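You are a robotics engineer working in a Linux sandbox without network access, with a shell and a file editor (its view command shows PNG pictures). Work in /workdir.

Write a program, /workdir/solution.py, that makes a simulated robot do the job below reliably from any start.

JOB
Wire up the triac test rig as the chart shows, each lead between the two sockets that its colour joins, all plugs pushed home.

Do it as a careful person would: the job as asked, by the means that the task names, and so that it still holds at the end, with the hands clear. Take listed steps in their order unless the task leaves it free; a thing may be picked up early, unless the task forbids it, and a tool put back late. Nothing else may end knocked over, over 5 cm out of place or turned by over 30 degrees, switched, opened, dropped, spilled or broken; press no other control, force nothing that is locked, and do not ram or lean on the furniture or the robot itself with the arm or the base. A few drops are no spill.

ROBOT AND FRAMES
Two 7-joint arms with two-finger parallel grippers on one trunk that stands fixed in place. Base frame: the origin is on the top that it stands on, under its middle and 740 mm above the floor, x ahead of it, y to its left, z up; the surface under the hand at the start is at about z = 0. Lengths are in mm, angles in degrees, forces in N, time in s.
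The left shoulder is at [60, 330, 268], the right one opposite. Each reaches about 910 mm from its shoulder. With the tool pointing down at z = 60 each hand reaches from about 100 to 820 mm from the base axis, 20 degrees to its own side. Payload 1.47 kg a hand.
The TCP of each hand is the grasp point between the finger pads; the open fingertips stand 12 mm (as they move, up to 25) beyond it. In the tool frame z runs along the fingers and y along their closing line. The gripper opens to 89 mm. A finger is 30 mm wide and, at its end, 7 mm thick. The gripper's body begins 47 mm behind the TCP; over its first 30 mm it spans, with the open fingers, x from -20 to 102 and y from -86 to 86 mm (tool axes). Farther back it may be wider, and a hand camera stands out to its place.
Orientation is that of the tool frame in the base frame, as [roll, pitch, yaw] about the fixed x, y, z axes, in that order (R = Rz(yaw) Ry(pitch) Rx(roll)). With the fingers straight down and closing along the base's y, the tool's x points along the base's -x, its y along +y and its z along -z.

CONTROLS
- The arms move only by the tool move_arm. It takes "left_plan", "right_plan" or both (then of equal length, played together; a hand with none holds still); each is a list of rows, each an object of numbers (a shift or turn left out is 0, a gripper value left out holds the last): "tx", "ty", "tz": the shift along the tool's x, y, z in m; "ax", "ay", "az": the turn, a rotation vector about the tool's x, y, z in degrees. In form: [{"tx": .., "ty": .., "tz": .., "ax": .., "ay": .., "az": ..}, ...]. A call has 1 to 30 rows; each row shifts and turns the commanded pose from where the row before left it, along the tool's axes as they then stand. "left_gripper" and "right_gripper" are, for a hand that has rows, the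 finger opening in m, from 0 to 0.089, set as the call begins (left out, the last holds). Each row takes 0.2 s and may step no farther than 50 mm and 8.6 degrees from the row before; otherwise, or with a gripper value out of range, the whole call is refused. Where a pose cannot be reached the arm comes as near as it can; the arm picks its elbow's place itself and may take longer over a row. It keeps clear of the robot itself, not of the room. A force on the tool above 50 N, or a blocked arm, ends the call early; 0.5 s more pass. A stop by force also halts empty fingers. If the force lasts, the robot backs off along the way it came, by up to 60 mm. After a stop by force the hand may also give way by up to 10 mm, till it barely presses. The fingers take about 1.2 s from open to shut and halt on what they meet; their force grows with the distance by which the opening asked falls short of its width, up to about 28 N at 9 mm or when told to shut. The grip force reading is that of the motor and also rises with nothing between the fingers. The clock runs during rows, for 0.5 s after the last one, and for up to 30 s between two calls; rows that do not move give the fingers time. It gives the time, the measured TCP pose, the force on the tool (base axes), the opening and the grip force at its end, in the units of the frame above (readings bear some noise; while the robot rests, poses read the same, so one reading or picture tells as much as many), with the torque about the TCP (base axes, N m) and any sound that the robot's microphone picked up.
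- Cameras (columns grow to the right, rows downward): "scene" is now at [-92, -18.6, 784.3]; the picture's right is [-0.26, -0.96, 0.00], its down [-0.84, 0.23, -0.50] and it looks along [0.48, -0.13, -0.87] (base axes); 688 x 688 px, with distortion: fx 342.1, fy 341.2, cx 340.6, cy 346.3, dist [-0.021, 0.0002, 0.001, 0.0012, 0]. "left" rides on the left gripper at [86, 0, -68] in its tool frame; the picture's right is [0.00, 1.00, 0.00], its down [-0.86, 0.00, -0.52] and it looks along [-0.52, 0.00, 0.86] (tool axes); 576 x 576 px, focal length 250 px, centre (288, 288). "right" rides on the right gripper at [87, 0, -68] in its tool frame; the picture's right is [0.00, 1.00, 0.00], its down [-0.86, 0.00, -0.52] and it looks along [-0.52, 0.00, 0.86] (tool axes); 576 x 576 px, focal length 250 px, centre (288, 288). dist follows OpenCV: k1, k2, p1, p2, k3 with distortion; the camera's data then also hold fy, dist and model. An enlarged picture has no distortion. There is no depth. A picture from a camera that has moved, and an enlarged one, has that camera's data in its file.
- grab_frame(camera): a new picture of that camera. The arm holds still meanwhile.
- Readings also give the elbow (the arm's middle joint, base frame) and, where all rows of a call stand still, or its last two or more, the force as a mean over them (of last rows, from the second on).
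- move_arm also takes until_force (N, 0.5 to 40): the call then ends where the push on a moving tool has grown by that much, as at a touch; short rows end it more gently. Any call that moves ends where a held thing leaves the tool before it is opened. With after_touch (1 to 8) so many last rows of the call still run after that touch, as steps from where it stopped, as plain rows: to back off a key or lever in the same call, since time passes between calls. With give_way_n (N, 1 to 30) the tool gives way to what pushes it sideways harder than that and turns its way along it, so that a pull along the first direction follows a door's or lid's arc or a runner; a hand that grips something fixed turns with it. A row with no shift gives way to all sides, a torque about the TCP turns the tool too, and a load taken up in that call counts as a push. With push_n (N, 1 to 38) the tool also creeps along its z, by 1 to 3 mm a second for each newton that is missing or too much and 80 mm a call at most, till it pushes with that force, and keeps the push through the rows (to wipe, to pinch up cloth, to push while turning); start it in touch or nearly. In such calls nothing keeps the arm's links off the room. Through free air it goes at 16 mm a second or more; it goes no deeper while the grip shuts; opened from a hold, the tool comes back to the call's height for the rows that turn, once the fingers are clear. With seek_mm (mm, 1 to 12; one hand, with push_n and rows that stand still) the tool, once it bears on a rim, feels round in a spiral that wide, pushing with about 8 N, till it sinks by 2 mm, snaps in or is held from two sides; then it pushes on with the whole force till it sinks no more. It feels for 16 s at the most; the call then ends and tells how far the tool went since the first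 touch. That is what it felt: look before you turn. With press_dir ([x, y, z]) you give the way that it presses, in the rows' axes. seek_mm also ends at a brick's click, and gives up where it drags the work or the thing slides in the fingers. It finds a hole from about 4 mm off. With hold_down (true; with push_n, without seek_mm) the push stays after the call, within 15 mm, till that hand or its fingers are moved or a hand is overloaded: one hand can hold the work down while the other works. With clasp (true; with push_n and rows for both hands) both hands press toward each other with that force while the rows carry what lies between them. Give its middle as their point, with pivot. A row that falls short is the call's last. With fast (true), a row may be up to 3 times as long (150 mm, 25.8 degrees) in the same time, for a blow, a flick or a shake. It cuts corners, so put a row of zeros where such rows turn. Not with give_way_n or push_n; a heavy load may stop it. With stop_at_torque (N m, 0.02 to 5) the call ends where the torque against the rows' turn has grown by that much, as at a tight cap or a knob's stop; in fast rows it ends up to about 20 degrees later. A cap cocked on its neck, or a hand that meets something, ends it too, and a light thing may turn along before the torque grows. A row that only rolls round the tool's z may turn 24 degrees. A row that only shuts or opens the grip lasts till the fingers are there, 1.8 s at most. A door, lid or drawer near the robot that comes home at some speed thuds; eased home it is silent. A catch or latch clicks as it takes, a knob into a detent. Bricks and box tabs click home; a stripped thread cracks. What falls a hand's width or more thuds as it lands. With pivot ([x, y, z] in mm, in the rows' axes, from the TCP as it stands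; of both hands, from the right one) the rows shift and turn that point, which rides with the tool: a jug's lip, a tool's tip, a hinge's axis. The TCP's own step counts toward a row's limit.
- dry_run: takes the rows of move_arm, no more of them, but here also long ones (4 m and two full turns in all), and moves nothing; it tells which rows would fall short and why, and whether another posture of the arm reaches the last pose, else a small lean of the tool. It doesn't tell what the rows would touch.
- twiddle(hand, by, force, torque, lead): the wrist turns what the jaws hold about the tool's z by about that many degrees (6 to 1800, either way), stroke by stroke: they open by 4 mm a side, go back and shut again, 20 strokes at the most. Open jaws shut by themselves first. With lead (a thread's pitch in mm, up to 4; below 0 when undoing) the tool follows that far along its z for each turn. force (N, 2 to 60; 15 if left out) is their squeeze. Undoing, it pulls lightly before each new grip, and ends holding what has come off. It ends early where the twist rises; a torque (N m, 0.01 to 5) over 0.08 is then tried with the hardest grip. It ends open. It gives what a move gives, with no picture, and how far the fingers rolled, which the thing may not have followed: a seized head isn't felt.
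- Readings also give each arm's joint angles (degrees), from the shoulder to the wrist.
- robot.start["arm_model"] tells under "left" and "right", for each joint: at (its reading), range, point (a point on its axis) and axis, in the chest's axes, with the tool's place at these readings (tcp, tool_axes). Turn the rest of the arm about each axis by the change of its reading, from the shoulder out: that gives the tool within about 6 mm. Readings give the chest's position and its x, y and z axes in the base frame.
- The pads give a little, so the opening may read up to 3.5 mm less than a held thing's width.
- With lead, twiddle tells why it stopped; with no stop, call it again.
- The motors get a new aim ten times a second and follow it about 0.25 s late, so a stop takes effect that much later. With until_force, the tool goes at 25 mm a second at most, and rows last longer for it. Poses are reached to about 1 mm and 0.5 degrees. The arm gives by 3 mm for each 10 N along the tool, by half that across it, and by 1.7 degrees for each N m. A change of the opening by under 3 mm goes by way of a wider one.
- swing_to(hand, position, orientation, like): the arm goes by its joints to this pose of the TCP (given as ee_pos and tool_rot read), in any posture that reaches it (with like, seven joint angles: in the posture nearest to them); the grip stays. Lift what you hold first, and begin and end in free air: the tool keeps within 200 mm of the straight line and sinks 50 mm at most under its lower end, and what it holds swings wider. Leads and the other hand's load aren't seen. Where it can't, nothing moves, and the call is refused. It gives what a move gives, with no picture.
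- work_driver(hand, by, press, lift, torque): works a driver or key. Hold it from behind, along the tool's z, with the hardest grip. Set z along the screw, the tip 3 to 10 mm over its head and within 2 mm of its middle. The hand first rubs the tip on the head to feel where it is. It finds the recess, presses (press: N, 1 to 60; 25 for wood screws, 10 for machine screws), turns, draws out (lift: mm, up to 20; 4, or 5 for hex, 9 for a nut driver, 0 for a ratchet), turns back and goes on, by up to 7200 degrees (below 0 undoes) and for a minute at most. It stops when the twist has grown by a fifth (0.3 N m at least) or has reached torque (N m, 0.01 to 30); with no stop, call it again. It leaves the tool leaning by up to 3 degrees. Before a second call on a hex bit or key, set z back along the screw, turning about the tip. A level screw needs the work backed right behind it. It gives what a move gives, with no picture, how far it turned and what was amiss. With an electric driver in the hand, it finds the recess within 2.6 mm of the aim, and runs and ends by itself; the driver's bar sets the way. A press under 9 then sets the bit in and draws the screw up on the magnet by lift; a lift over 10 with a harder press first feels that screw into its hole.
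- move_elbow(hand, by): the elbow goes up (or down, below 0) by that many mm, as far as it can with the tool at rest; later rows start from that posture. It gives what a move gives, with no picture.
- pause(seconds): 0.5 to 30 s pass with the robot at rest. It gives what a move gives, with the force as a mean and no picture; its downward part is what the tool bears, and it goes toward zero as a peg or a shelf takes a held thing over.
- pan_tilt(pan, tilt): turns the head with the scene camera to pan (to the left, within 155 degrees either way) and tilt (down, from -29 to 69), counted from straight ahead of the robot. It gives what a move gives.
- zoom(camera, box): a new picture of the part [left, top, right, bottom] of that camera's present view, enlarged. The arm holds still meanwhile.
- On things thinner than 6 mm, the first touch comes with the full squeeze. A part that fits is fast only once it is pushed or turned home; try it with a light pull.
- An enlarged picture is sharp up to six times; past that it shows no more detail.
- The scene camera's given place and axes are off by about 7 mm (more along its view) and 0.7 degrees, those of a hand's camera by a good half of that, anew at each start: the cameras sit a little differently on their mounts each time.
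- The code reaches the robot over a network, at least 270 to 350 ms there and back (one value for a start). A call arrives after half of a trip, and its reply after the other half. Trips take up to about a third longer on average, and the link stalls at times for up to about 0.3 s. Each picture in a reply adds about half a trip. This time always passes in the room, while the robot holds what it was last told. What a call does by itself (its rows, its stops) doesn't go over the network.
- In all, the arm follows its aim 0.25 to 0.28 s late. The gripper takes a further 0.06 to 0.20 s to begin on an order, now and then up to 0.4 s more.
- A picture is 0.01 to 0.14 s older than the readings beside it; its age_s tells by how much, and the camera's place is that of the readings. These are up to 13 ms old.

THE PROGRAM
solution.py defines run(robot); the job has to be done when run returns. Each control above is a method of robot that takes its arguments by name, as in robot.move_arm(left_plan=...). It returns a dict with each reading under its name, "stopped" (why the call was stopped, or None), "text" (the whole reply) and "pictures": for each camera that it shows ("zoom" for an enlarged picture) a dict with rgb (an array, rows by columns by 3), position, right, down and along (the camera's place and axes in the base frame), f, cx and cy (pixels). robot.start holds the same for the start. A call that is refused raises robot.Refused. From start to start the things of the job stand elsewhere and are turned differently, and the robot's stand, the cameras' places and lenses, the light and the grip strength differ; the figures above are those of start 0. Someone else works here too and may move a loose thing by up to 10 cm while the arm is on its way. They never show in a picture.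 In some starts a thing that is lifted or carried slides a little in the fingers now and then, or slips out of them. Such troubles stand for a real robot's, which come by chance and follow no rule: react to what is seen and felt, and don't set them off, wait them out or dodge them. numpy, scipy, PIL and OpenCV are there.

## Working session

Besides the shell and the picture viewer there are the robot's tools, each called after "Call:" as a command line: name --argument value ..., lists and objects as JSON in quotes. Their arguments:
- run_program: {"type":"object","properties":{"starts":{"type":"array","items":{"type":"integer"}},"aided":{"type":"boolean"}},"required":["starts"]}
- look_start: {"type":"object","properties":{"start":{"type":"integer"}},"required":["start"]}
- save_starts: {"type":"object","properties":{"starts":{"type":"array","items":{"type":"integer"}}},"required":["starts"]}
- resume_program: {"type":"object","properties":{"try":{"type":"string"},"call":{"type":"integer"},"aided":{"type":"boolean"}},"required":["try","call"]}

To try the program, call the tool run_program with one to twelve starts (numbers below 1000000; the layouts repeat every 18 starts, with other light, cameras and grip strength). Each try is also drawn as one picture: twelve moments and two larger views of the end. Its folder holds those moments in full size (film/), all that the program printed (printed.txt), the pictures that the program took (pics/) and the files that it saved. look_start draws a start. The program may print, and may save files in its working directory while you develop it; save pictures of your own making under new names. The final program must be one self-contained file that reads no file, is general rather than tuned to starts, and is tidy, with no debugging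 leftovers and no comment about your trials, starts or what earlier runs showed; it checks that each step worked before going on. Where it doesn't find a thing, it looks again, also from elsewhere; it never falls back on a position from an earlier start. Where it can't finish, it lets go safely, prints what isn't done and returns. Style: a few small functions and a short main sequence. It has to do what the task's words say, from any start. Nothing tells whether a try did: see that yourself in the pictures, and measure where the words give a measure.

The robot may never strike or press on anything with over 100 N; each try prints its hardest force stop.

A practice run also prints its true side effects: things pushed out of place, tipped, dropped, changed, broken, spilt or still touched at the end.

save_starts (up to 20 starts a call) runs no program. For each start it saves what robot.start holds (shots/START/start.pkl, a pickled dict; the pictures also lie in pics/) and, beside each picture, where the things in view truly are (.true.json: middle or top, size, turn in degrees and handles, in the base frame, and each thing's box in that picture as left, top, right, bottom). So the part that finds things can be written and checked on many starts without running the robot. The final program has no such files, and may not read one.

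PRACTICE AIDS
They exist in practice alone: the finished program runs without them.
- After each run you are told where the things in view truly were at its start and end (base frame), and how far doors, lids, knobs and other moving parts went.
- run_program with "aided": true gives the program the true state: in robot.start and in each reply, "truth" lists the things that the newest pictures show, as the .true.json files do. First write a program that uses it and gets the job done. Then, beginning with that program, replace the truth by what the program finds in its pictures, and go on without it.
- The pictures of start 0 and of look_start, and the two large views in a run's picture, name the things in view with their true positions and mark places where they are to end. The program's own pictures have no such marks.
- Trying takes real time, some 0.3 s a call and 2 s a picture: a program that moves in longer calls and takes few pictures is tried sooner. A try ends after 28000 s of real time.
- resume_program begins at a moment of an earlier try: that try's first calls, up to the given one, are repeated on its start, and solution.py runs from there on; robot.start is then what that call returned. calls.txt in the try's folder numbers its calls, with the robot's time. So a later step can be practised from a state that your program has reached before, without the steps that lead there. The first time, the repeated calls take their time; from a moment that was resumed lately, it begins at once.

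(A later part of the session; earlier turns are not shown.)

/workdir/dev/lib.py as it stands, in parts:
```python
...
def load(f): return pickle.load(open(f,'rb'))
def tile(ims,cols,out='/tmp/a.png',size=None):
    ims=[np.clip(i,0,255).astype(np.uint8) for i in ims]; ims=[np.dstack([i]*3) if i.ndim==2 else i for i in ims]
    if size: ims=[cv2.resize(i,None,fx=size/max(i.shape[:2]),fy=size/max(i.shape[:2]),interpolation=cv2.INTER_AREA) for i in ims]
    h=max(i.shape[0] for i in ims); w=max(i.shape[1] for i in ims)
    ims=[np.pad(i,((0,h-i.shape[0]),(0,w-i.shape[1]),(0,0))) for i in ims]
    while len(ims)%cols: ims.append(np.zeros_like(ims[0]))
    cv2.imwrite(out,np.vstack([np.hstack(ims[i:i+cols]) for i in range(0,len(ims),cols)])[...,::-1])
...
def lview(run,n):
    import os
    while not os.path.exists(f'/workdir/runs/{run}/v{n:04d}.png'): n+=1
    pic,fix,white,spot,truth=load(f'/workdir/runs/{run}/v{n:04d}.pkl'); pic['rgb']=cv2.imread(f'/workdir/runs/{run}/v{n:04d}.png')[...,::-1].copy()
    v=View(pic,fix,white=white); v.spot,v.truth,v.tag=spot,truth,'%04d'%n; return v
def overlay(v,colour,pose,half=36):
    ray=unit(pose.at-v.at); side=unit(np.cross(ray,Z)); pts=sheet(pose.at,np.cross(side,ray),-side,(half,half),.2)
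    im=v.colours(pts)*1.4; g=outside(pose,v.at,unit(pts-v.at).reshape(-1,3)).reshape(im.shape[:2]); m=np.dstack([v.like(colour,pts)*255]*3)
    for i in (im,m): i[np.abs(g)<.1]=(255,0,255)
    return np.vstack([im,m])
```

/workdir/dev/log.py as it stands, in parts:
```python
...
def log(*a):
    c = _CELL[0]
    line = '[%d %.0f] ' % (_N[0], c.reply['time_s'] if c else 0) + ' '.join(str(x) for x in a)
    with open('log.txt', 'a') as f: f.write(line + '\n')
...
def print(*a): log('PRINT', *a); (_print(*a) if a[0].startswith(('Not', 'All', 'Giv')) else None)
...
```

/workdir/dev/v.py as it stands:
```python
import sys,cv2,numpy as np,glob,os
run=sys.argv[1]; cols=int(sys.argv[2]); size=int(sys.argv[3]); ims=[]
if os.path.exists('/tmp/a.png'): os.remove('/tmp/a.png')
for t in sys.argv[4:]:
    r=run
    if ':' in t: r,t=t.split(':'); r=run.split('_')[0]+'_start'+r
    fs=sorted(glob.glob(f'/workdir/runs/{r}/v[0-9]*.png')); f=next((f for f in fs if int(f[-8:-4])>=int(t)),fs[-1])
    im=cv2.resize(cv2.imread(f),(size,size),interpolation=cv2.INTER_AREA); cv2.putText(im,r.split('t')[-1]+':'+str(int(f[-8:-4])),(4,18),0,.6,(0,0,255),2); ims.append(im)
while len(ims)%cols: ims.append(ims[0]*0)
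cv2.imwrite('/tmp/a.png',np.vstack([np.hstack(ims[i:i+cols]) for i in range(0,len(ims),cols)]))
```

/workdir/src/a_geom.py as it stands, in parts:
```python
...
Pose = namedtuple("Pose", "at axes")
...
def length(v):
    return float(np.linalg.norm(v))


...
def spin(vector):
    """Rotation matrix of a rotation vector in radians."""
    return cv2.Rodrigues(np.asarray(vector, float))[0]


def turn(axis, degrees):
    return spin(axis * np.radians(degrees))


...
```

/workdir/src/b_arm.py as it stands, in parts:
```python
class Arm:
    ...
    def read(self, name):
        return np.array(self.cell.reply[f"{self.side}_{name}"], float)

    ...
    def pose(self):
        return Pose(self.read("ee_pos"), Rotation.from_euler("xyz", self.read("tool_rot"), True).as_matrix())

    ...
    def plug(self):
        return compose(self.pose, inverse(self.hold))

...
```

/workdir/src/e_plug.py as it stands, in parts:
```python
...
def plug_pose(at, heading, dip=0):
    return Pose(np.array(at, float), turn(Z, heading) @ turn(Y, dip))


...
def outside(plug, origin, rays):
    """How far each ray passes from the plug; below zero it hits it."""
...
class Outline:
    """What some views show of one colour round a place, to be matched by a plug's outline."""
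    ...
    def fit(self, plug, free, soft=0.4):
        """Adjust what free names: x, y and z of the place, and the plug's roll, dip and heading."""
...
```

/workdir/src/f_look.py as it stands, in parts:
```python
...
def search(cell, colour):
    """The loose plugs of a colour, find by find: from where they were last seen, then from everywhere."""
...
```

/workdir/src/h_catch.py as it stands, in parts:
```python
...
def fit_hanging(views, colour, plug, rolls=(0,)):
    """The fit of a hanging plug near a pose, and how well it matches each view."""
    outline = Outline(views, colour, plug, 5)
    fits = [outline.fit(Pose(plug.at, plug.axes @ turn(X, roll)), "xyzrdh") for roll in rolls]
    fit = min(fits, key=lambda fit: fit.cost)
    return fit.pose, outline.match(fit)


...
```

View /tmp/a.png

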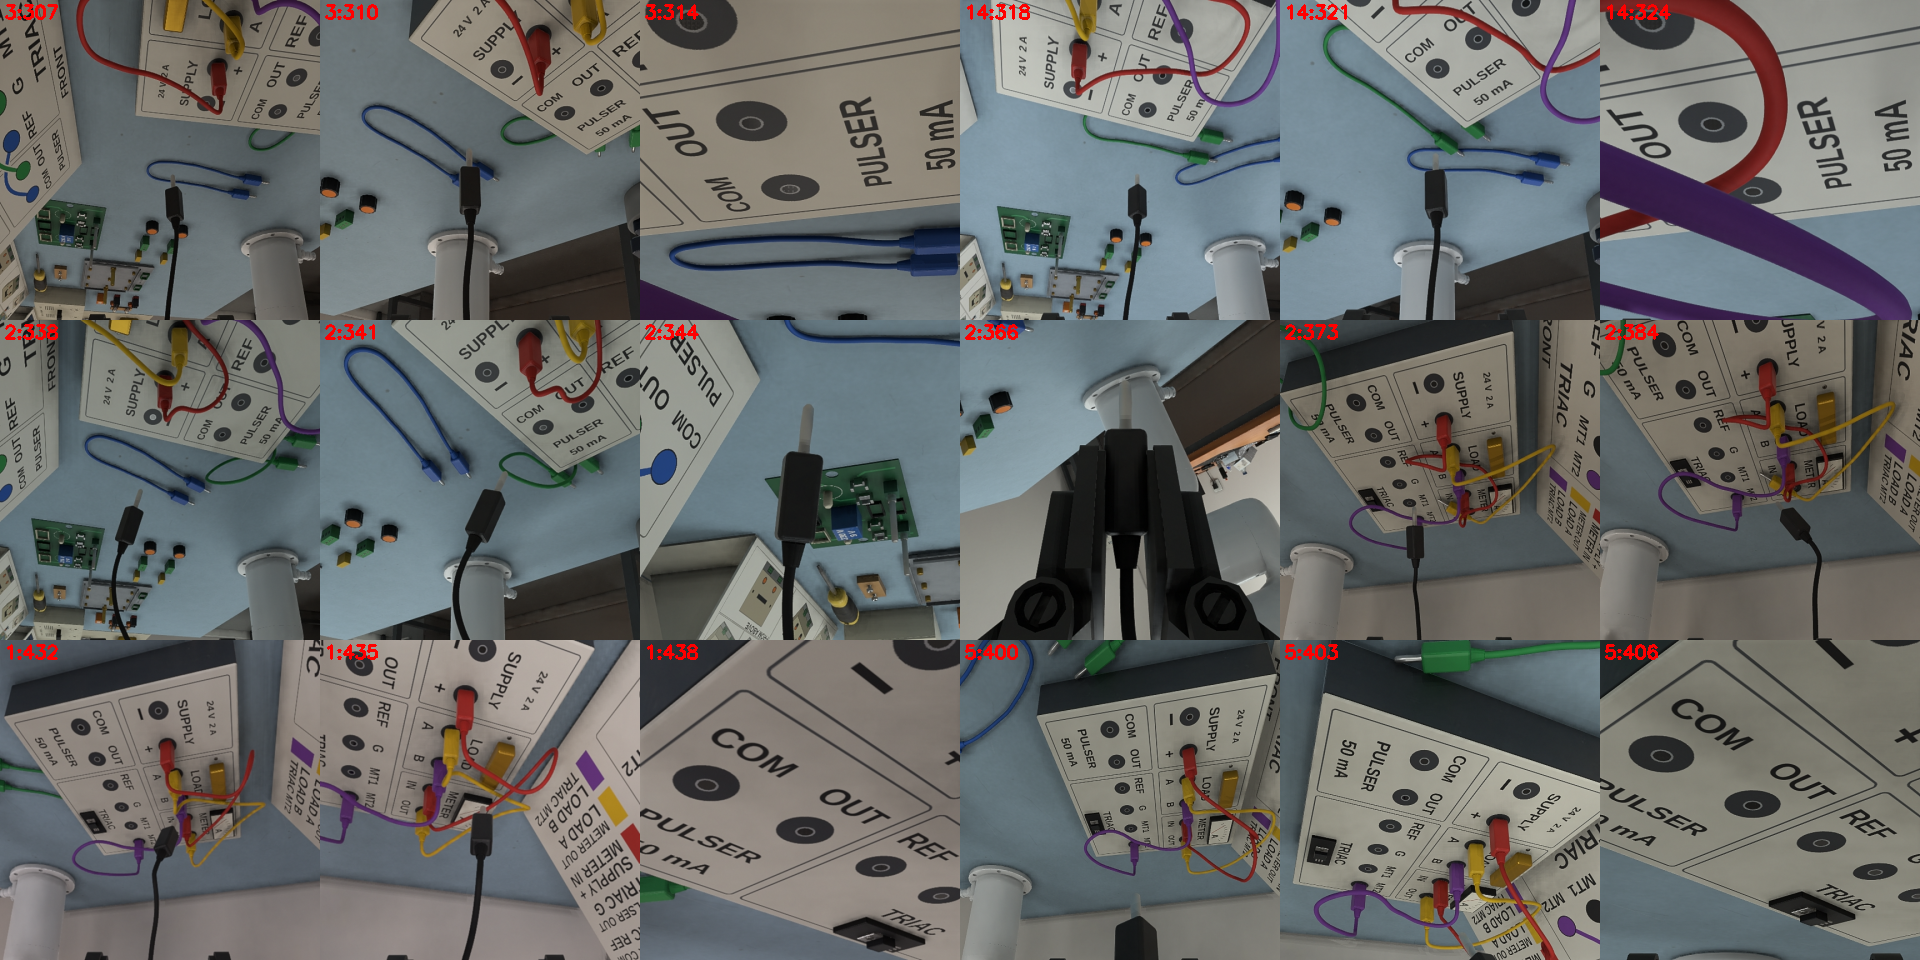

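```bash
cd /workdir; echo == 1; awk '/LEAD yellow/{f=1} /LEAD red/{f=0} f' runs/018_start1/log.txt | grep -vE "glance|settle" | head -36 | cut -c1-160; echo == 9;  awk '/LEAD red/{f=1} f' runs/018_start9/log.txt | grep -vE "glance|settle" | cut -c1-190 | head -60
```

```text
== 1
[41 79] LEAD yellow []
[47 97]   plug yellow [ 170. -324.    6.] h202 crowd 0.00 ['0044', '0047'] err [ 0.1 -2.   0. ] tilt 90/90 yaw 22/21
[47 97]   plug yellow [ 156. -288.    6.] h202 crowd 0.09 ['0044', '0047'] err [ 0.  -2.3  0. ] tilt 90/90 yaw 22/21
[47 97]   PICK 1.7s right ('[ 170. -324.    6.] h202', 'toolz', [0.85, 0.0, -0.53], 'q', array([ 92.,  33., -79., 131.,  12., 101., 151.]))
[53 115]   plug yellow [ 170. -324.    6.] h202 crowd 0.00 ['0044', '0047', '0053'] err [ 0.3 -1.7  0. ] tilt 90/90 yaw 22/21
[56 122]   gripped 11.9 28.6 F [0.3 0.4 1.5]
[56 122]  CATCH left
[58 140] REFUSED swing_to swing_to was refused: it found no way there; nothing moved
[70 162]   hanging 1.3s [442. -92.  54.] h86 [0.89, 0.9, 0.93] ['0064', '0067', '0070'] no truth
[70 162] PRINT yellow lead: the plug hangs turned out of the hand's reach
[72 173]  CATCH left
[82 187]   hanging 1.4s [442. -92.  54.] h86 [0.9, 0.9, 0.93] ['0076', '0079', '0082'] no truth
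[82 187] PRINT yellow lead: the plug hangs turned out of the hand's reach
[84 199]  CATCH left
[94 212]   hanging 1.3s [442. -92.  54.] h86 [0.89, 0.9, 0.92] ['0088', '0091', '0094'] no truth
[94 212] PRINT yellow lead: the plug hangs turned out of the hand's reach
[96 224]  CATCH left
[106 237]   hanging 1.4s [442. -92.  54.] h87 [0.9, 0.91, 0.94] ['0100', '0103', '0106'] no truth
[106 237] PRINT yellow lead: the plug hangs turned out of the hand's reach
[108 248]  CATCH left
[118 262]   hanging 0.9s [406. -15. 171.] h79 [0.94, 0.74, 0.95] ['0112', '0115', '0118'] err [ 1.5 -0.1  0.1] tilt 22/22 yaw 79/76
[118 262]   plan 0.1s 0 [406. -15. 171.] h79 awk 2
[121 267]   hanging 0.4s [406. -15. 171.] h78 [0.93, 0.74, 0.92, 0.94] ['0112', '0115', '0118', '0121'] err [ 1.6 -0.2  0.1] tilt 22/22 yaw 78/76
[128 276]   INHAND caught back -4.5 left err [ 0.5  0.2 -6.1] tilt 22/22 yaw 78/79 open 12.1 28.0
[128 276]  HANDOVER right
[131 285]  CATCH right
[141 298]   hanging 1.2s [413.  -2. 193.] h316 [0.48, 0.18, -0.05] ['0135', '0138', '0141'] no truth
[142 301]    swivel right [ 20.   4. -16.   1.  -9.  -8.   6.] [0.  0.  0.3]
[142 301]   plan 0.2s 60 [425.  10. 193.] h305 awk 5
[148 312]    swivel right [-13. -12.   5.  -1.   9.  10.  -5.] [0.1 0.2 0.6]
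[154 320]   hanging 0.9s [408.   1. 192.] h286 [0.9, 0.87, 0.74] ['0147', '0151', '0154'] err [-0.2  1.  -0.1] tilt 43/43 yaw 6/8
[155 323]    swivel right [ 18.  15.  -8.   1. -11. -18.   5.] [-0.1 -0.3  0.2]
[155 323]   plan 0.2s 0 [408.   1. 192.] h286 awk 5
[158 328]   hanging 0.5s [408.   2. 192.] h288 [0.8, 0.86, 0.75, 0.91] ['0147', '0151', '0154', '0158'] err [ 0.3  1.1 -0. ] tilt 43/43 yaw 8/8
[165 337]   INHAND caught back 1.2 right err [2.2 0.3 0.8] tilt 43/43 yaw 8/7 open 12.0 28.6
[165 337]  PLUGIN
== 9
[129 260] LEAD red [2, 5]
[135 271]   plug red [ 163. -362.    6.] h157 crowd 0.01 ['0132', '0135'] err [-0.8 -0.6  0. ] tilt 90/90 yaw 67/67
[135 271]   plug red [ 179. -329.    6.] h154 crowd 0.01 ['0132', '0135'] err [-0.2 -1.3  0. ] tilt 90/90 yaw 64/64
[135 271]   PICK 2.3s right ('[ 163. -362.    6.] h157', 'toolz', [0.85, 0.0, -0.53], 'q', array([ 52.,  32., -78., 131.,  16., 103., 157.]))
[141 285]   plug red [ 163. -362.    6.] h157 crowd 0.00 ['0132', '0135', '0141'] err [-1.1 -0.9  0. ] tilt 90/90 yaw 67/67
[144 291]   gripped 12.0 28.0 F [-1.5  0.4 -0.6]
[144 291]  CATCH left
[146 309] REFUSED swing_to swing_to was refused: it found no way there; nothing moved
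[147 309] REFUSED swing_to swing_to was refused: it found no way there; nothing moved
[148 309] REFUSED swing_to swing_to was refused: it found no way there; nothing moved
[149 309] REFUSED swing_to swing_to was refused: it found no way there; nothing moved
[150 309] REFUSED swing_to swing_to was refused: it found no way there; nothing moved
[151 309] REFUSED swing_to swing_to was refused: it found no way there; nothing moved
[163 330]   hanging 0.7s [396. -32. 178.] h66 [0.97, 0.97, 0.95] ['0157', '0160', '0163'] err [ 0.4 -1.   0.3] tilt 2/1 yaw 66/64
[163 330]   plan 0.1s 0 [396. -32. 178.] h66 awk 30
[166 335]   hanging 0.4s [396. -32. 178.] h65 [0.95, 0.97, 0.96, 0.99] ['0157', '0160', '0163', '0166'] err [ 0.4 -1.   0.4] tilt 2/1 yaw 65/64
[169 340] PRINT red lead: the plug is not between the fingers
[171 345]  CATCH left
[181 358]   hanging 0.8s [394. -42. 177.] h66 [0.97, 0.97, 0.93] ['0175', '0178', '0181'] err [ 0.2 -0.5  0.4] tilt 1/1 yaw 66/66
[181 358]   plan 0.1s 0 [394. -42. 177.] h66 awk 20
[184 363]   hanging 0.4s [394. -42. 177.] h66 [0.96, 0.97, 0.96, 1.0] ['0175', '0178', '0181', '0184'] err [ 0.2 -0.6  0.4] tilt 1/1 yaw 66/66
[187 368] PRINT red lead: the plug is not between the fingers
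[189 373]  CATCH left
[199 385]   hanging 0.8s [394. -43. 176.] h67 [0.97, 0.96, 0.94] ['0193', '0196', '0199'] err [ 0.7 -0.6  1.2] tilt 1/1 yaw 67/66
[199 385]   plan 0.1s 0 [394. -43. 176.] h67 awk 18
[202 390]   hanging 0.4s [394. -43. 176.] h66 [0.97, 0.97, 0.96, 1.0] ['0193', '0196', '0199', '0202'] err [ 0.6 -0.6  1.3] tilt 1/1 yaw 66/66
[205 394] PRINT red lead: the plug is not between the fingers
[207 399]  CATCH left
[217 412]   hanging 0.8s [394. -43. 176.] h68 [0.97, 0.96, 0.94] ['0211', '0214', '0217'] err [-0.1 -0.8  1.1] tilt 1/1 yaw 68/66
[217 412]   plan 0.1s -30 [396. -37. 176.] h38 awk 23
[228 429]   hanging 0.8s [394. -44. 176.] h68 [0.96, 0.96, 0.95] ['0222', '0225', '0228'] err [ 0.2 -0.8  0.8] tilt 1/1 yaw 68/66
[228 429]   plan 0.1s 0 [394. -44. 176.] h68 awk 17
[231 434]   hanging 0.4s [394. -44. 176.] h66 [0.97, 0.96, 0.94, 1.0] ['0222', '0225', '0228', '0231'] err [ 0.2 -0.9  0.9] tilt 1/1 yaw 66/66
[236 442] PRINT red lead: the plug does not sit square in the fingers
[238 446]  CATCH left
[248 460]   hanging 0.8s [398. -34. 175.] h126 [0.96, 0.96, 0.87] ['0242', '0245', '0248'] err [ 0.9 -0.8 -1.1] tilt 1/1 yaw 36/35
[248 460]   plan 0.2s 150 [411. -56. 175.] h96 awk 19
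[259 480]   hanging 0.8s [405. -52. 175.] h91 [0.96, 0.9, 0.97] ['0253', '0256', '0259'] err [ 0.4 -1.7  0.6] tilt 4/3 yaw 1/3
[262 486]    swivel left [-51.   8.  56.   1. -10.  -6.   7.] [-0.2  0.   0.1]
[262 486]   plan 0.9s 90 [416. -46. 175.] h91 awk 4
[273 504]   hanging 0.8s [405. -52. 175.] h93 [0.96, 0.89, 0.96] ['0267', '0270', '0273'] err [ 0.3 -1.5  0.4] tilt 4/3 yaw 3/3
[274 506]   plan 0.2s 90 [417. -46. 175.] h93 awk 5
[276 512] PRINT red lead: the plug is not seen to hang still within reach
[277 513]  CATCH left
[287 526]   hanging 0.9s [406. -37. 173.] h93 [0.96, 0.88, 0.96] ['0281', '0284', '0287'] err [ 0.6 -1.5  0.7] tilt 2/2 yaw 3/2
[288 528]    swivel right [18. -7. -8. -1. -9.  3.  8.] [-0.2  0.3 -0.4]
[288 528]   plan 0.3s 0 [406. -37. 173.] h93 awk 10
[291 532]   hanging 0.4s [407. -37. 173.] h91 [0.96, 0.97, 0.96, 1.0] ['0281', '0284', '0287', '0291'] err [ 0.5 -1.6  1. ] tilt 1/2 yaw 1/2
[298 541]   INHAND caught back -4.9 left err [ 1.9 -0.1 -4. ] tilt 1/2 yaw 1/2 open 12.0 28.0
[298 541]  HANDOVER right
[298 541] PRINT red lead: the hands find no way to change places
[298 541] PRINT Not done: the red, green, blue, purple, black lead.
```

```bash
cd /workdir; grep -h "hanging" runs/018_start*/log.txt | grep -v "no truth" | grep -E "\['[0-9]+', '[0-9]+', '[0-9]+'\] " | sed -E 's/.*s \[ *([0-9.-]+) +([0-9.-]+) +([0-9.-]+) *\].*tilt ([0-9]+).*/\1 \2 \3 \4/' | python -c "
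import sys,numpy as np
a=np.array([[float(x) for x in l.split()] for l in sys.stdin]); print(len(a)); 
for i in range(4): print(np.percentile(a[:,i],[0,5,25,50,75,95,100]))"; grep -h " plan " runs/018_start*/log.txt | awk '{print $5}' | sort -n | uniq -c | tr '\n' ';'
```

```text
85
[370.  382.  394.  401.  413.  421.2 441. ]
[-52.  -43.8 -26.  -15.   -8.   -0.2  12. ]
[150. 170. 175. 180. 185. 194. 228.]
[ 1.  1.  4. 13. 25. 42. 43.]
      4 -90;      1 -60;      2 -30;     89 0;      1 30;      1 60;      3 90;      1 120;      1 150;
```

```bash
cd /workdir; python dev/v.py 018_start3 6 320 1:64 1:67 1:70 1:135 1:138 1:141 9:166 9:169 9:187 9:205 9:234 9:297; python - <<'E'
import cv2,numpy as np
a=cv2.imread('/tmp/a.png')
ims=[cv2.resize(cv2.imread(f),(480,480)) for f in sorted(__import__('glob').glob('/workdir/runs/018_start9/film/*.png'))[7:11]]
cv2.imwrite('/tmp/a.png',np.vstack([a,np.hstack(ims)]))
E
ls runs/018_start9/film/
```

```text
00_0s.png
01_26s.png
02_44s.png
03_80s.png
04_109s.png
05_153s.png
06_185s.png
07_241s.png
08_307s.png
09_384s.png
10_454s.png
11_542s.png
```

View /tmp/a.png

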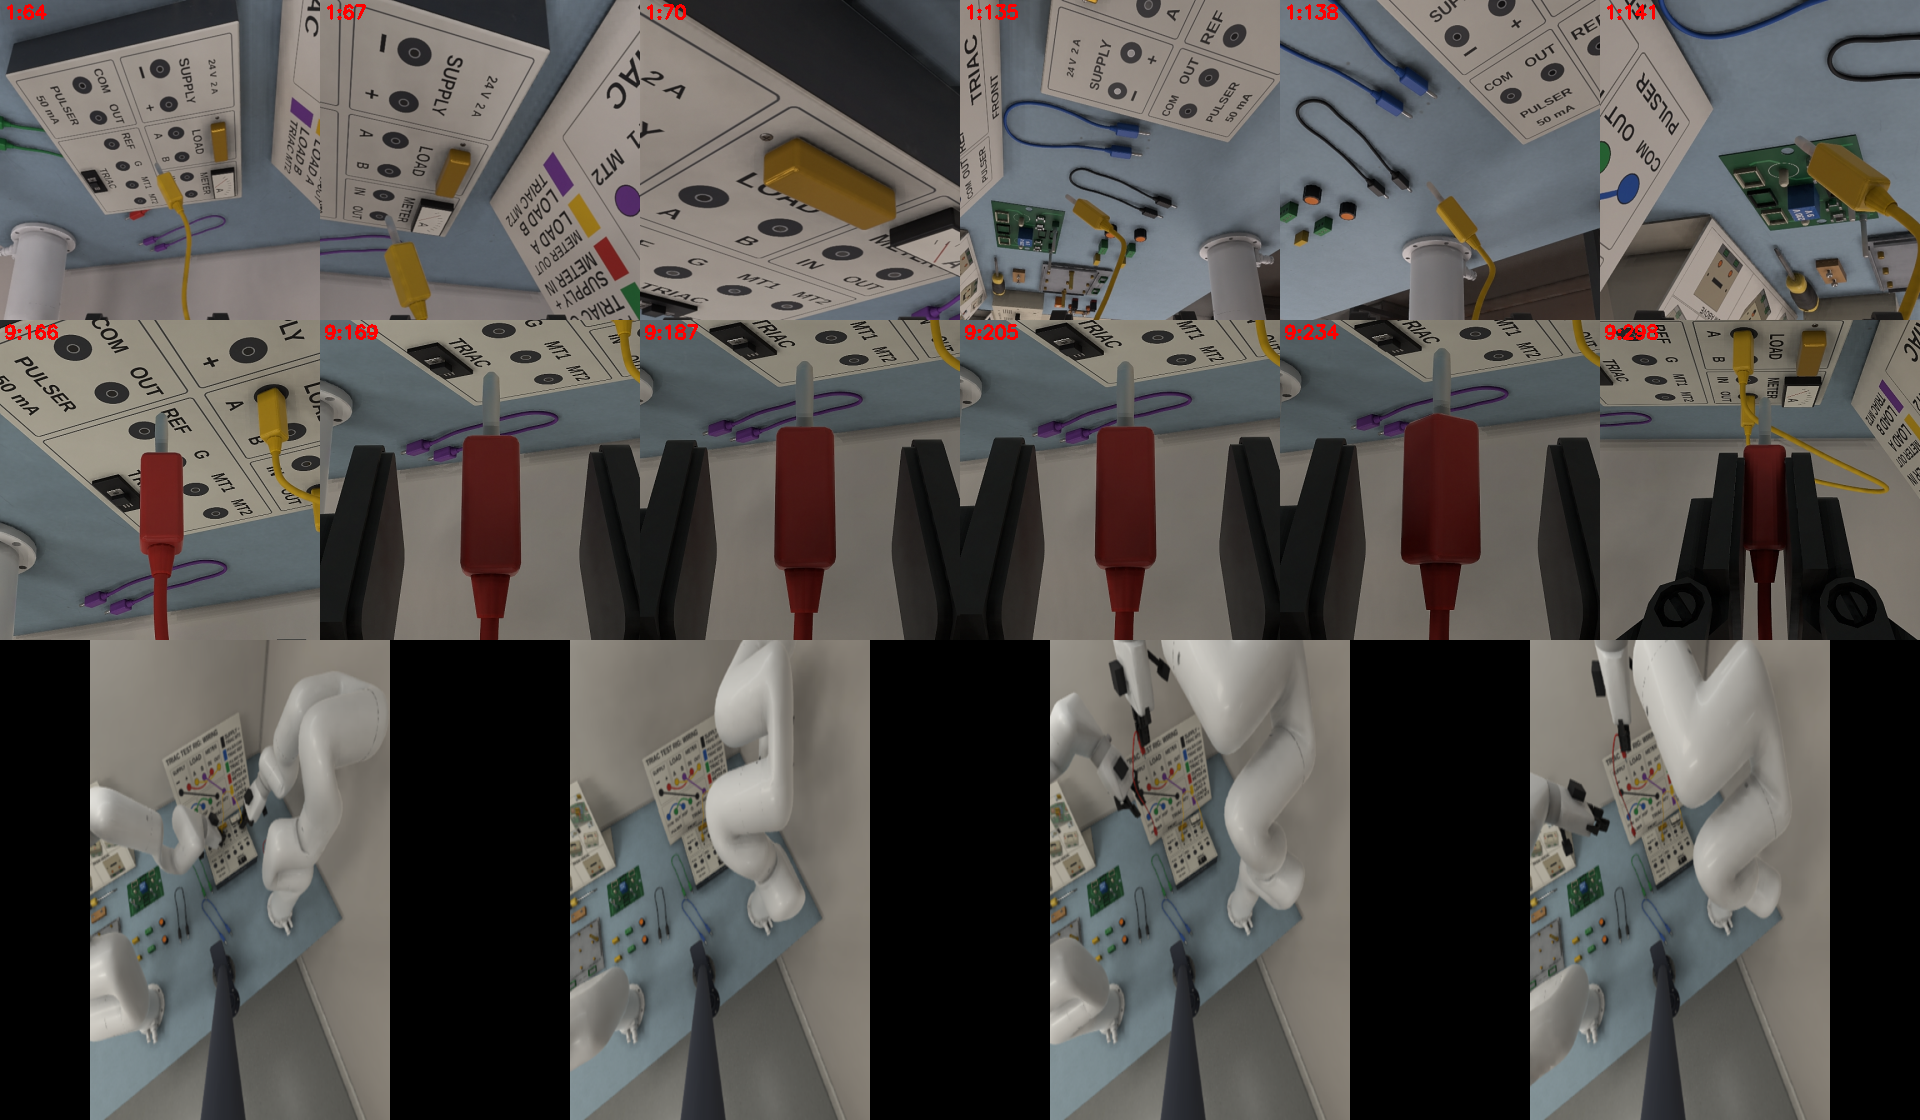

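```bash
cd /workdir; cat dev/lib.py | head -40; for k in 0 1 2 3 4 5 7 9 14 15; do echo -n "$k: "; grep "INHAND caught" runs/018_start$k/log.txt | sed -E 's/.*back ([-0-9.]+) (l|r)[a-z]+ err \[ *([-0-9.]+) +([-0-9.]+) +([-0-9.]+) *\].*/\2 \1(\5)/' | tr '\n' ' '; echo; grep "survey" runs/018_start$k/log.txt | sed -E 's/.*chart \[[^]]*\] //; s/\{.*//'; done
```

```text
import sys,time,glob,pickle; sys.path.insert(0,'/workdir/dev')
exec(''.join(open(f).read() for f in sorted(glob.glob('/workdir/src/*.py'))))
np.set_printoptions(precision=1,suppress=True,linewidth=170)
def load(f): return pickle.load(open(f,'rb'))
def tile(ims,cols,out='/tmp/a.png',size=None):
    ims=[np.clip(i,0,255).astype(np.uint8) for i in ims]; ims=[np.dstack([i]*3) if i.ndim==2 else i for i in ims]
    if size: ims=[cv2.resize(i,None,fx=size/max(i.shape[:2]),fy=size/max(i.shape[:2]),interpolation=cv2.INTER_AREA) for i in ims]
    h=max(i.shape[0] for i in ims); w=max(i.shape[1] for i in ims)
    ims=[np.pad(i,((0,h-i.shape[0]),(0,w-i.shape[1]),(0,0))) for i in ims]
    while len(ims)%cols: ims.append(np.zeros_like(ims[0]))
    cv2.imwrite(out,np.vstack([np.hstack(ims[i:i+cols]) for i in range(0,len(ims),cols)])[...,::-1])
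def data(s): return load(f'/workdir/runs/{"012" if s<9 else "013"}_start{s}/data.pkl')
def calibrated(s):
    D=data(s); hv=View(D['head'][0],on_hand=False)
    hs=see_sockets(hv,np.array([380.,-160,PANEL]),(220,320),1.0); rig=compose(rows_pose(hs),Pose(-SOCKETS.mean(0),np.eye(3)))
    S=[(v,see_sockets(v,rig.at,(110,150),.5)) for v in (View(D['cal%d'%k][0]) for k in range(3))]
    lf,rig=calibrate(S,rig,False)
    hf,_=calibrate([(hv,hs)],rig,True)
    v=View(D['calr'][0]); rf,_=calibrate([(v,see_sockets(v,rig.at,(110,150),.5))],rig,True)
    V={k:View(p,hf if k.startswith('head') else rf if k.startswith(('right','calr')) else lf,not k.startswith('head')) for k,(p,_) in D.items()}
    W={c:np.median(V[c].colours(sheet(rig.at,X,Y,(60,100),4)),(0,1)) for c in('cal0','calr','head')}
    for k,v in V.items(): v.white=W['head' if k.startswith('head') else 'calr' if k.startswith(('right','calr')) else 'cal0']
    return D,V,rig,(lf,rf,hf)
def true_plugs(s):
    import json
    T={}
    D=data(s); lists=[r.get('truth',[]) for _,r in D.values()]+[json.load(open(f'/workdir/shots/{s}/pics/000_{c}.true.json'))['things'] for c in('scene','left','right')]
    for l in lists:
        for t in l:
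            if t['name'].endswith(' plug'):
                a=np.radians(t['yaw']+270); T[tuple(np.round(np.array(t['centre'])[:2]/6))]=(t['name'].split()[0],np.array(t['centre']),np.array([np.cos(a),np.sin(a),0]),t['tilt'])
    return list(T.values())
def lview(run,n):
    import os
    while not os.path.exists(f'/workdir/runs/{run}/v{n:04d}.png'): n+=1
    pic,fix,white,spot,truth=load(f'/workdir/runs/{run}/v{n:04d}.pkl'); pic['rgb']=cv2.imread(f'/workdir/runs/{run}/v{n:04d}.png')[...,::-1].copy()
    v=View(pic,fix,white=white); v.spot,v.truth,v.tag=spot,truth,'%04d'%n; return v
def overlay(v,colour,pose,half=36):
    ray=unit(pose.at-v.at); side=unit(np.cross(ray,Z)); pts=sheet(pose.at,np.cross(side,ray),-side,(half,half),.2)
    im=v.colours(pts)*1.4; g=outside(pose,v.at,unit(pts-v.at).reshape(-1,3)).reshape(im.shape[:2]); m=np.dstack([v.like(colour,pts)*255]*3)
0: l -2.8(-2.2) r -6.6(-8.1) r -6.3(-4.5) l -1.0(-0.1) r -1.1(-0.2) 
[ 0.6 -0.9 13.4 -0.2 -0.3  0.7] [ 1.8  3.6 -8.1 -0.2 -0.2  0.4] 
1: l -4.5(-6.1) r 1.2(0.8) l -7.1(-1.4) r -0.2(-1.2) [303 633]   INHAND caught back -3.7 left no truth open 12.0 27.5 [326 670]   INHAND caught back -1.4 right no truth open 12.0 27.5 r -1.6(-2.8) 
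[ 3.4  1.7 -5.1  0.2  0.2 -0.1] [-2.8  0.8 -3.9  0.3 -0.2 -0.4] 
2: l -9.2(-3.9) r -4.5(-6.9) l -3.6(-3.5) r -2.3(-3.) [275 565]   INHAND caught back -6.1 left no truth open 12.1 27.2 [298 601]   INHAND caught back -0.8 right no truth open 12.2 27.8 r 0.2(0.3) 
[ 1.7 -0.5 -0.2 -0.  -0.4 -0.2] [-2.5 -2.5  0.6  0.2  0.1 -0.1] 
3: l -3.9(-4.7) r -0.5(-1.) l -1.7(-0.7) r -0.5(-1.3) [240 498]   INHAND caught back -3.5 left no truth open 12.2 28.1 [263 534]   INHAND caught back 0.1 right no truth open 12.0 28.0 
[-2.   1.6  4.  -0.4 -0.6  0.2] [-1.2 -2.1 -3.5  0.  -0.2 -0.4] 
4: l -2.7(-3.3) r -0.4(0.7) l -4.8(-5.4) r -4.4(-2.2) l -0.1(-1.8) [275 571]   INHAND caught back -3.7 left no truth open 12.1 27.6 [298 610]   INHAND caught back -1.5 right no truth open 12.1 27.7 r 2.3(1.1) l -5.1(-6.5) r -4.1(-5.6) l -4.2(-5.3) l -3.6(-4.3) r -6.6(-3.6) l -1.3(-1.4) 
[-0.1  0.5 -0.3 -0.3 -0.5 -0.2] [-0.4  0.   0.4 -0.   0.2  0. ] 
5: l -1.6(-1.4) r -5.7(-5.7) l -2.1(-2.6) r -3.4(-4.3) [244 505]   INHAND caught back -1.7 left no truth open 11.9 28.1 [269 546]   INHAND caught back -2.4 right no truth open 11.9 28.2 r 1.0(0.5) l -0.2(-0.7) l -0.8(-2.4) 
[-1.8  0.6  4.4 -0.   0.   0.1] [-3.5  2.   3.5 -0.2  0.1  0.1] 
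7: l -4.4(-2.8) r 0.2(0.8) l -2.0(-2.8) r 1.4(1.5) [241 513]   INHAND caught back -4.6 left no truth open 11.9 21.8 [264 548]   INHAND caught back -0.9 right no truth open 11.8 22.0 [301 613]   INHAND caught back -4.6 left no truth open 12.0 22.0 r -2.8(-0.4) l -2.3(-2.5) r -7.8(-5.6) l -5.4(-5.9) r -6.1(-6.8) r -1.1(-2.) r -6.8(-7.1) 
[ 1.8  6.3 -3.1 -0.2 -0.   0.4] [ 2.6  4.   1.5  0.3 -0.1 -0.4] 
9: l -6.3(-5.5) r -1.5(-1.) l -4.9(-4.) 
[ 0.6 -0.4 -5.  -0.5  0.3 -0.1] [ 3.2 -3.7 -2.1 -0.9 -0.3 -0.1] 
14: l -3.8(-4.5) r 0.9(1.6) l -2.0(-2.1) r -3.6(-3.1) [252 536]   INHAND caught back -1.3 left no truth open 12.1 20.7 [275 571]   INHAND caught back -3.8 right no truth open 11.9 21.0 
[-2.7  1.9  4.8 -0.2 -0.3 -0. ] [ 4.   5.   0.1  0.3 -0.4  0.4] 
15: l -10.1(-6.) r -5.2(-3.8) l -5.3(-4.7) r -2.1(-1.3) [271 572]   INHAND caught back -4.8 left no truth open 11.9 21.2 r -2.2(0.2) r 4.1(4.7) l -0.7(-1.5) r -5.1(-4.) l -2.0(-2.7) r -5.2(-4.7) l -0.8(-1.5) 
[ 3.3 -0.6 -1.3  0.4 -0.3  0.4] [ 3.6 -0.6  9.3 -0.1  0.   0.2] 
```

```bash
cd /workdir; cat > dev/t_close.py <<'E'
from lib import *
import re,os
def true_pose(t,near):
    return np.array(t['centre'],float)
cases=[]
for k in (0,1,2,3,4,5,7,9,14,15):
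    run=f'018_start{k}'; L=open(f'/workdir/runs/{run}/log.txt').read().split('\n'); col=None
    tags=sorted(int(f[-8:-4]) for f in glob.glob(f'/workdir/runs/{run}/v*.png'))
    for i,l in enumerate(L):
        m=re.search(r'LEAD (\w+)',l); col=m.group(1) if m else col
        m=re.search(r"hanging \S+ \[(.*?)\] h(\d+) .*\['(\d+)', '(\d+)', '(\d+)', '(\d+)'\] err",l)
        if m:
            vs=[lview(run,int(t)) for t in m.groups()[2:]]; nxt=[t for t in tags if t>int(m.group(6))][0]
            c=lview(run,nxt)
            if nxt-int(m.group(6))>3 or length(c.at-c.spot)>140: continue
            at=np.array(m.group(1).split(),float); h=float(m.group(2))
            p=plug_pose(at,h,90); p=Outline(vs,col,p).fit(p,'xyzdh',1.0).pose; p,sh=fit_hanging(vs,col,p,(0,20,-20))
            p=max((Pose(p.at,p.axes@turn(X,r)) for r in range(0,360,90)),key=lambda q:q.axes[:,2]@(c.at-q.at))
            tr=[[np.array(t['centre'],float) for t in v.truth if t['name']==col+' plug' and length(np.array(t['centre'])-at)<25] for v in (vs[-1],c)]
            if tr[0] and tr[1]: cases.append((k,col,nxt,p,tr[0][0],tr[1][0]))
pickle.dump([(k,c,n,tuple(p),a,b) for k,c,n,p,a,b in cases],open('/tmp/close.pkl','wb')); print(len(cases))
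E
cd dev; time python t_close.py; cat > t_close2.py <<'E'
from lib import *
def fit2(o,plug,free,spread,soft):
    chosen=np.array([n in free for n in 'xyzrdh'])
    def posed(v):
        p=np.zeros(6); p[chosen]=v
        return Pose(plug.at+p[:3],plug.axes@spin(np.radians(p[3:]*[8,3,3])))
    def mis(v):
        q=posed(v); return np.concatenate([expit((spread-outside(q,o_,r))/soft)-s for o_,r,s in o.sights])
    return posed(least_squares(mis,np.zeros(chosen.sum())+.2,max_nfev=25,ftol=1e-3).x)
R=[]
for k,col,n,p,t0,t1 in load('/tmp/close.pkl'):
    p=Pose(*p); v=lview(f'018_start{k}',n); v.on_hand=False; o=Outline([v],col,p,6)
    true=(t1-4*p.axes[:,0]-p.at)@p.axes[:,2]; moved=(t1-t0)@p.axes[:,2]
    f=o.fit(p,'xyz'); r=[true,moved,(f.pose.at-p.at)@p.axes[:,2]]
    for free,s in (('xyzr',.5),('xyzrh',.3),('xyzrh',.15)): r.append((fit2(o,p,free,s,.3).at-p.at)@p.axes[:,2])
    R.append(r); 
    if abs(true)>3: print(k,col,n,np.array(r),round(f.spread,2))
R=np.array(R); E=R[:,2:]-R[:,:1]; print(R[:,0].mean(),R[:,0].std(),E.mean(0),E.std(0),np.abs(E).max(0))
E
time python t_close2.py
```

```text
71
1 red 219 [ -3.4  -3.   -7.2 -10.3  -7.   -5.3] 0.3
2 yellow 97 [ -7.   -6.3  -9.2 -17.  -12.9 -11.2] 0.08
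9 red 169 [-15.3 -14.9 -17.  -20.1 -16.5 -13.9] 0.34
9 red 187 [-11.3 -10.8 -13.5 -17.7 -14.3 -11.5] 0.27
9 red 205 [-13.4 -12.1 -16.2 -19.5 -16.9 -14.4] 0.29
9 red 234 [-4.5 -3.6 -2.8  1.3  3.5  5.6] 0.75
15 yellow 71 [ -6.3  -7.   -7.3 -14.1 -10.7  -8.5] 0.06
-1.2014653531088417 2.970799266443249 [-2.2 -5.9 -3.  -0.8] [2.5 2.4 2.3 2.3] [ 7.6 10.   8.1 10.2]
real	2m31.477s
user	2m57.908s
sys	0m2.224s

real	0m49.133s
user	0m36.453s
sys	0m2.142s
```

```bash
cd /workdir/dev; cat > t_close2.py <<'E'
from lib import *
from collections import defaultdict
R=defaultdict(list)
for k,col,n,p,t0,t1 in load('/tmp/close.pkl'):
    p=Pose(*p); v=lview(f'018_start{k}',n); v.on_hand=False; o=Outline([v],col,p,6)
    true=(t1-4*p.axes[:,0]-p.at)@p.axes[:,2]
    f=o.fit(p,'xyz'); e=(f.pose.at-p.at)@p.axes
    R[k,'l' if p.axes[1,2]>0 else 'r'].append('%s %.1f(t%.1f s%.1f a%.1f)'%(col[:3],e[2]-true,true,f.spread,e[0]))
for k,v in R.items(): print(k,*v)
E
python t_close2.py
```

```text
(0, 'l') yel -1.5(t-1.4 s0.2 a0.4) red -0.6(t-0.1 s0.1 a0.0)
(0, 'r') yel -4.1(t-1.1 s0.3 a2.5) yel -7.6(t-0.8 s0.4 a3.1) red -0.4(t-0.7 s0.1 a1.2)
(1, 'l') yel -4.8(t-0.1 s0.4 a1.1) red -3.8(t-3.4 s0.3 a3.6)
(1, 'r') yel 1.2(t0.0 s0.1 a0.5) red -0.2(t0.0 s0.1 a0.2) bla -2.5(t0.9 s0.3 a1.2)
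(2, 'l') yel -2.2(t-7.0 s0.1 a0.8) red -1.3(t-0.2 s0.1 a0.4)
(2, 'r') yel -4.8(t0.2 s0.3 a1.7) red -4.3(t0.8 s0.3 a1.0) bla -0.5(t0.7 s0.7 a-0.3)
(3, 'l') yel -2.9(t-0.7 s0.3 a0.8) red -0.5(t-1.1 s0.1 a0.2)
(3, 'r') yel -0.3(t-0.5 s0.1 a1.0) red -0.7(t-0.1 s0.2 a0.7)
(4, 'l') yel -2.5(t0.6 s0.1 a0.3) red -4.9(t0.6 s0.5 a1.4) red -0.8(t0.7 s0.1 a-0.2) bla -4.4(t-0.3 s0.5 a0.1) gre -6.7(t1.5 s0.5 a2.8) gre -2.0(t-0.9 s0.3 a0.5) blu -1.1(t0.9 s0.1 a-0.2)
(4, 'r') yel 2.2(t-1.5 s-0.1 a0.5) red -2.4(t-2.1 s0.2 a1.1) bla 1.7(t0.5 s0.5 a0.7) gre -4.9(t0.9 s0.2 a1.8) blu -3.9(t-3.0 s0.3 a2.7)
(5, 'l') yel -0.9(t-0.5 s0.1 a1.0) red -0.4(t-0.1 s0.1 a-0.0) bla 0.6(t-0.1 s0.1 a0.4) bla -0.0(t-0.5 s0.3 a0.6)
(5, 'r') yel -4.5(t0.7 s0.2 a1.1) red -4.3(t0.9 s0.3 a0.7) bla 0.1(t0.7 s0.4 a1.3)
(7, 'l') yel -4.5(t-0.4 s0.3 a1.2) red -2.0(t0.1 s0.3 a1.0) bla -1.9(t-0.8 s0.3 a0.7) gre -4.8(t0.2 s0.4 a1.2)
(7, 'r') yel 0.0(t-0.4 s0.1 a0.9) red 2.2(t-0.7 s-0.1 a0.3) bla -3.1(t-1.4 s0.6 a1.3) gre -4.7(t-1.3 s0.4 a1.6) gre -6.8(t-0.4 s0.5 a3.0) gre -1.4(t0.7 s0.1 a0.0) gre -7.5(t0.3 s0.5 a3.0)
(9, 'l') yel -3.4(t-2.5 s0.3 a1.4) red -1.7(t-15.3 s0.3 a1.6) red -2.3(t-11.3 s0.3 a2.6) red -2.8(t-13.4 s0.3 a2.9) red 1.7(t-4.5 s0.8 a1.1) red -4.1(t-0.9 s0.5 a1.3)
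(9, 'r') yel -1.3(t-0.8 s0.2 a1.6)
(14, 'l') yel -4.6(t0.8 s0.4 a0.7) red -2.1(t-0.4 s0.2 a0.5)
(14, 'r') yel 0.8(t-0.3 s-0.1 a0.7) red -2.3(t-1.5 s0.2 a1.5)
(15, 'l') yel -1.0(t-6.3 s0.1 a1.4) red -2.8(t-2.5 s0.3 a1.3) bla -0.8(t0.8 s0.2 a0.6) gre -2.5(t0.5 s0.2 a1.1) blu -0.2(t0.1 s0.1 a0.7)
(15, 'r') yel -3.7(t-0.7 s0.3 a1.8) red -0.6(t-1.5 s0.1 a1.2) pur -1.1(t-1.6 s0.1 a1.2) bla 6.1(t-2.1 s0.1 a0.8) gre -4.4(t-1.2 s0.3 a1.4) blu -5.1(t-1.0 s0.3 a1.7)
```

```bash
cd /workdir/dev; tail -5 lib.py; cat > t_close3.py <<'E'
from lib import *
ims=[]
for k,col,n,p,t0,t1 in load('/tmp/close.pkl'):
    if k not in (7,0): continue
    p=Pose(*p); v=lview(f'018_start{k}',n); v.on_hand=False; o=Outline([v],col,p,6)
    f=o.fit(p,'xyz'); e=(f.pose.at-p.at)@p.axes
    if e[2]<-4 or len(ims)==0:
        print(k,n,e,f.spread,f.cost)
        a=overlay(v,col,p,24); b=overlay(v,col,f.pose,24); ims.append(np.vstack([a,b]) if not isinstance(a,(list,tuple)) else np.vstack([a[0],b[0],b[1]]))
tile(ims[:7],7)
E
python t_close3.py
```

```text
def overlay(v,colour,pose,half=36):
    ray=unit(pose.at-v.at); side=unit(np.cross(ray,Z)); pts=sheet(pose.at,np.cross(side,ray),-side,(half,half),.2)
    im=v.colours(pts)*1.4; g=outside(pose,v.at,unit(pts-v.at).reshape(-1,3)).reshape(im.shape[:2]); m=np.dstack([v.like(colour,pts)*255]*3)
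    for i in (im,m): i[np.abs(g)<.1]=(255,0,255)
    return np.vstack([im,m])
0 78 [ 0.4  0.1 -3. ] 0.17255176293028046 30.074868133145145
0 101 [ 2.5 -0.1 -5.2] 0.30961968271647167 40.2818807148269
0 141 [ 3.1  0.2 -8.4] 0.4461118813992841 46.25930215187812
7 74 [ 1.2 -0.  -4.9] 0.31463125832890537 24.438010499447294
7 353 [ 1.3 -0.5 -4.5] 0.5615983515517284 128.01430659866398
7 434 [ 1.6  0.2 -6. ] 0.4045469175199557 28.849067183869117
7 459 [ 1.2 -0.2 -4.6] 0.3666131254892797 26.177812770198084
7 515 [ 3.  -0.6 -7.2] 0.46653447489464683 25.639871050170814
7 613 [ 3.  -0.5 -7.2] 0.4883078084450337 24.582766299259042
```

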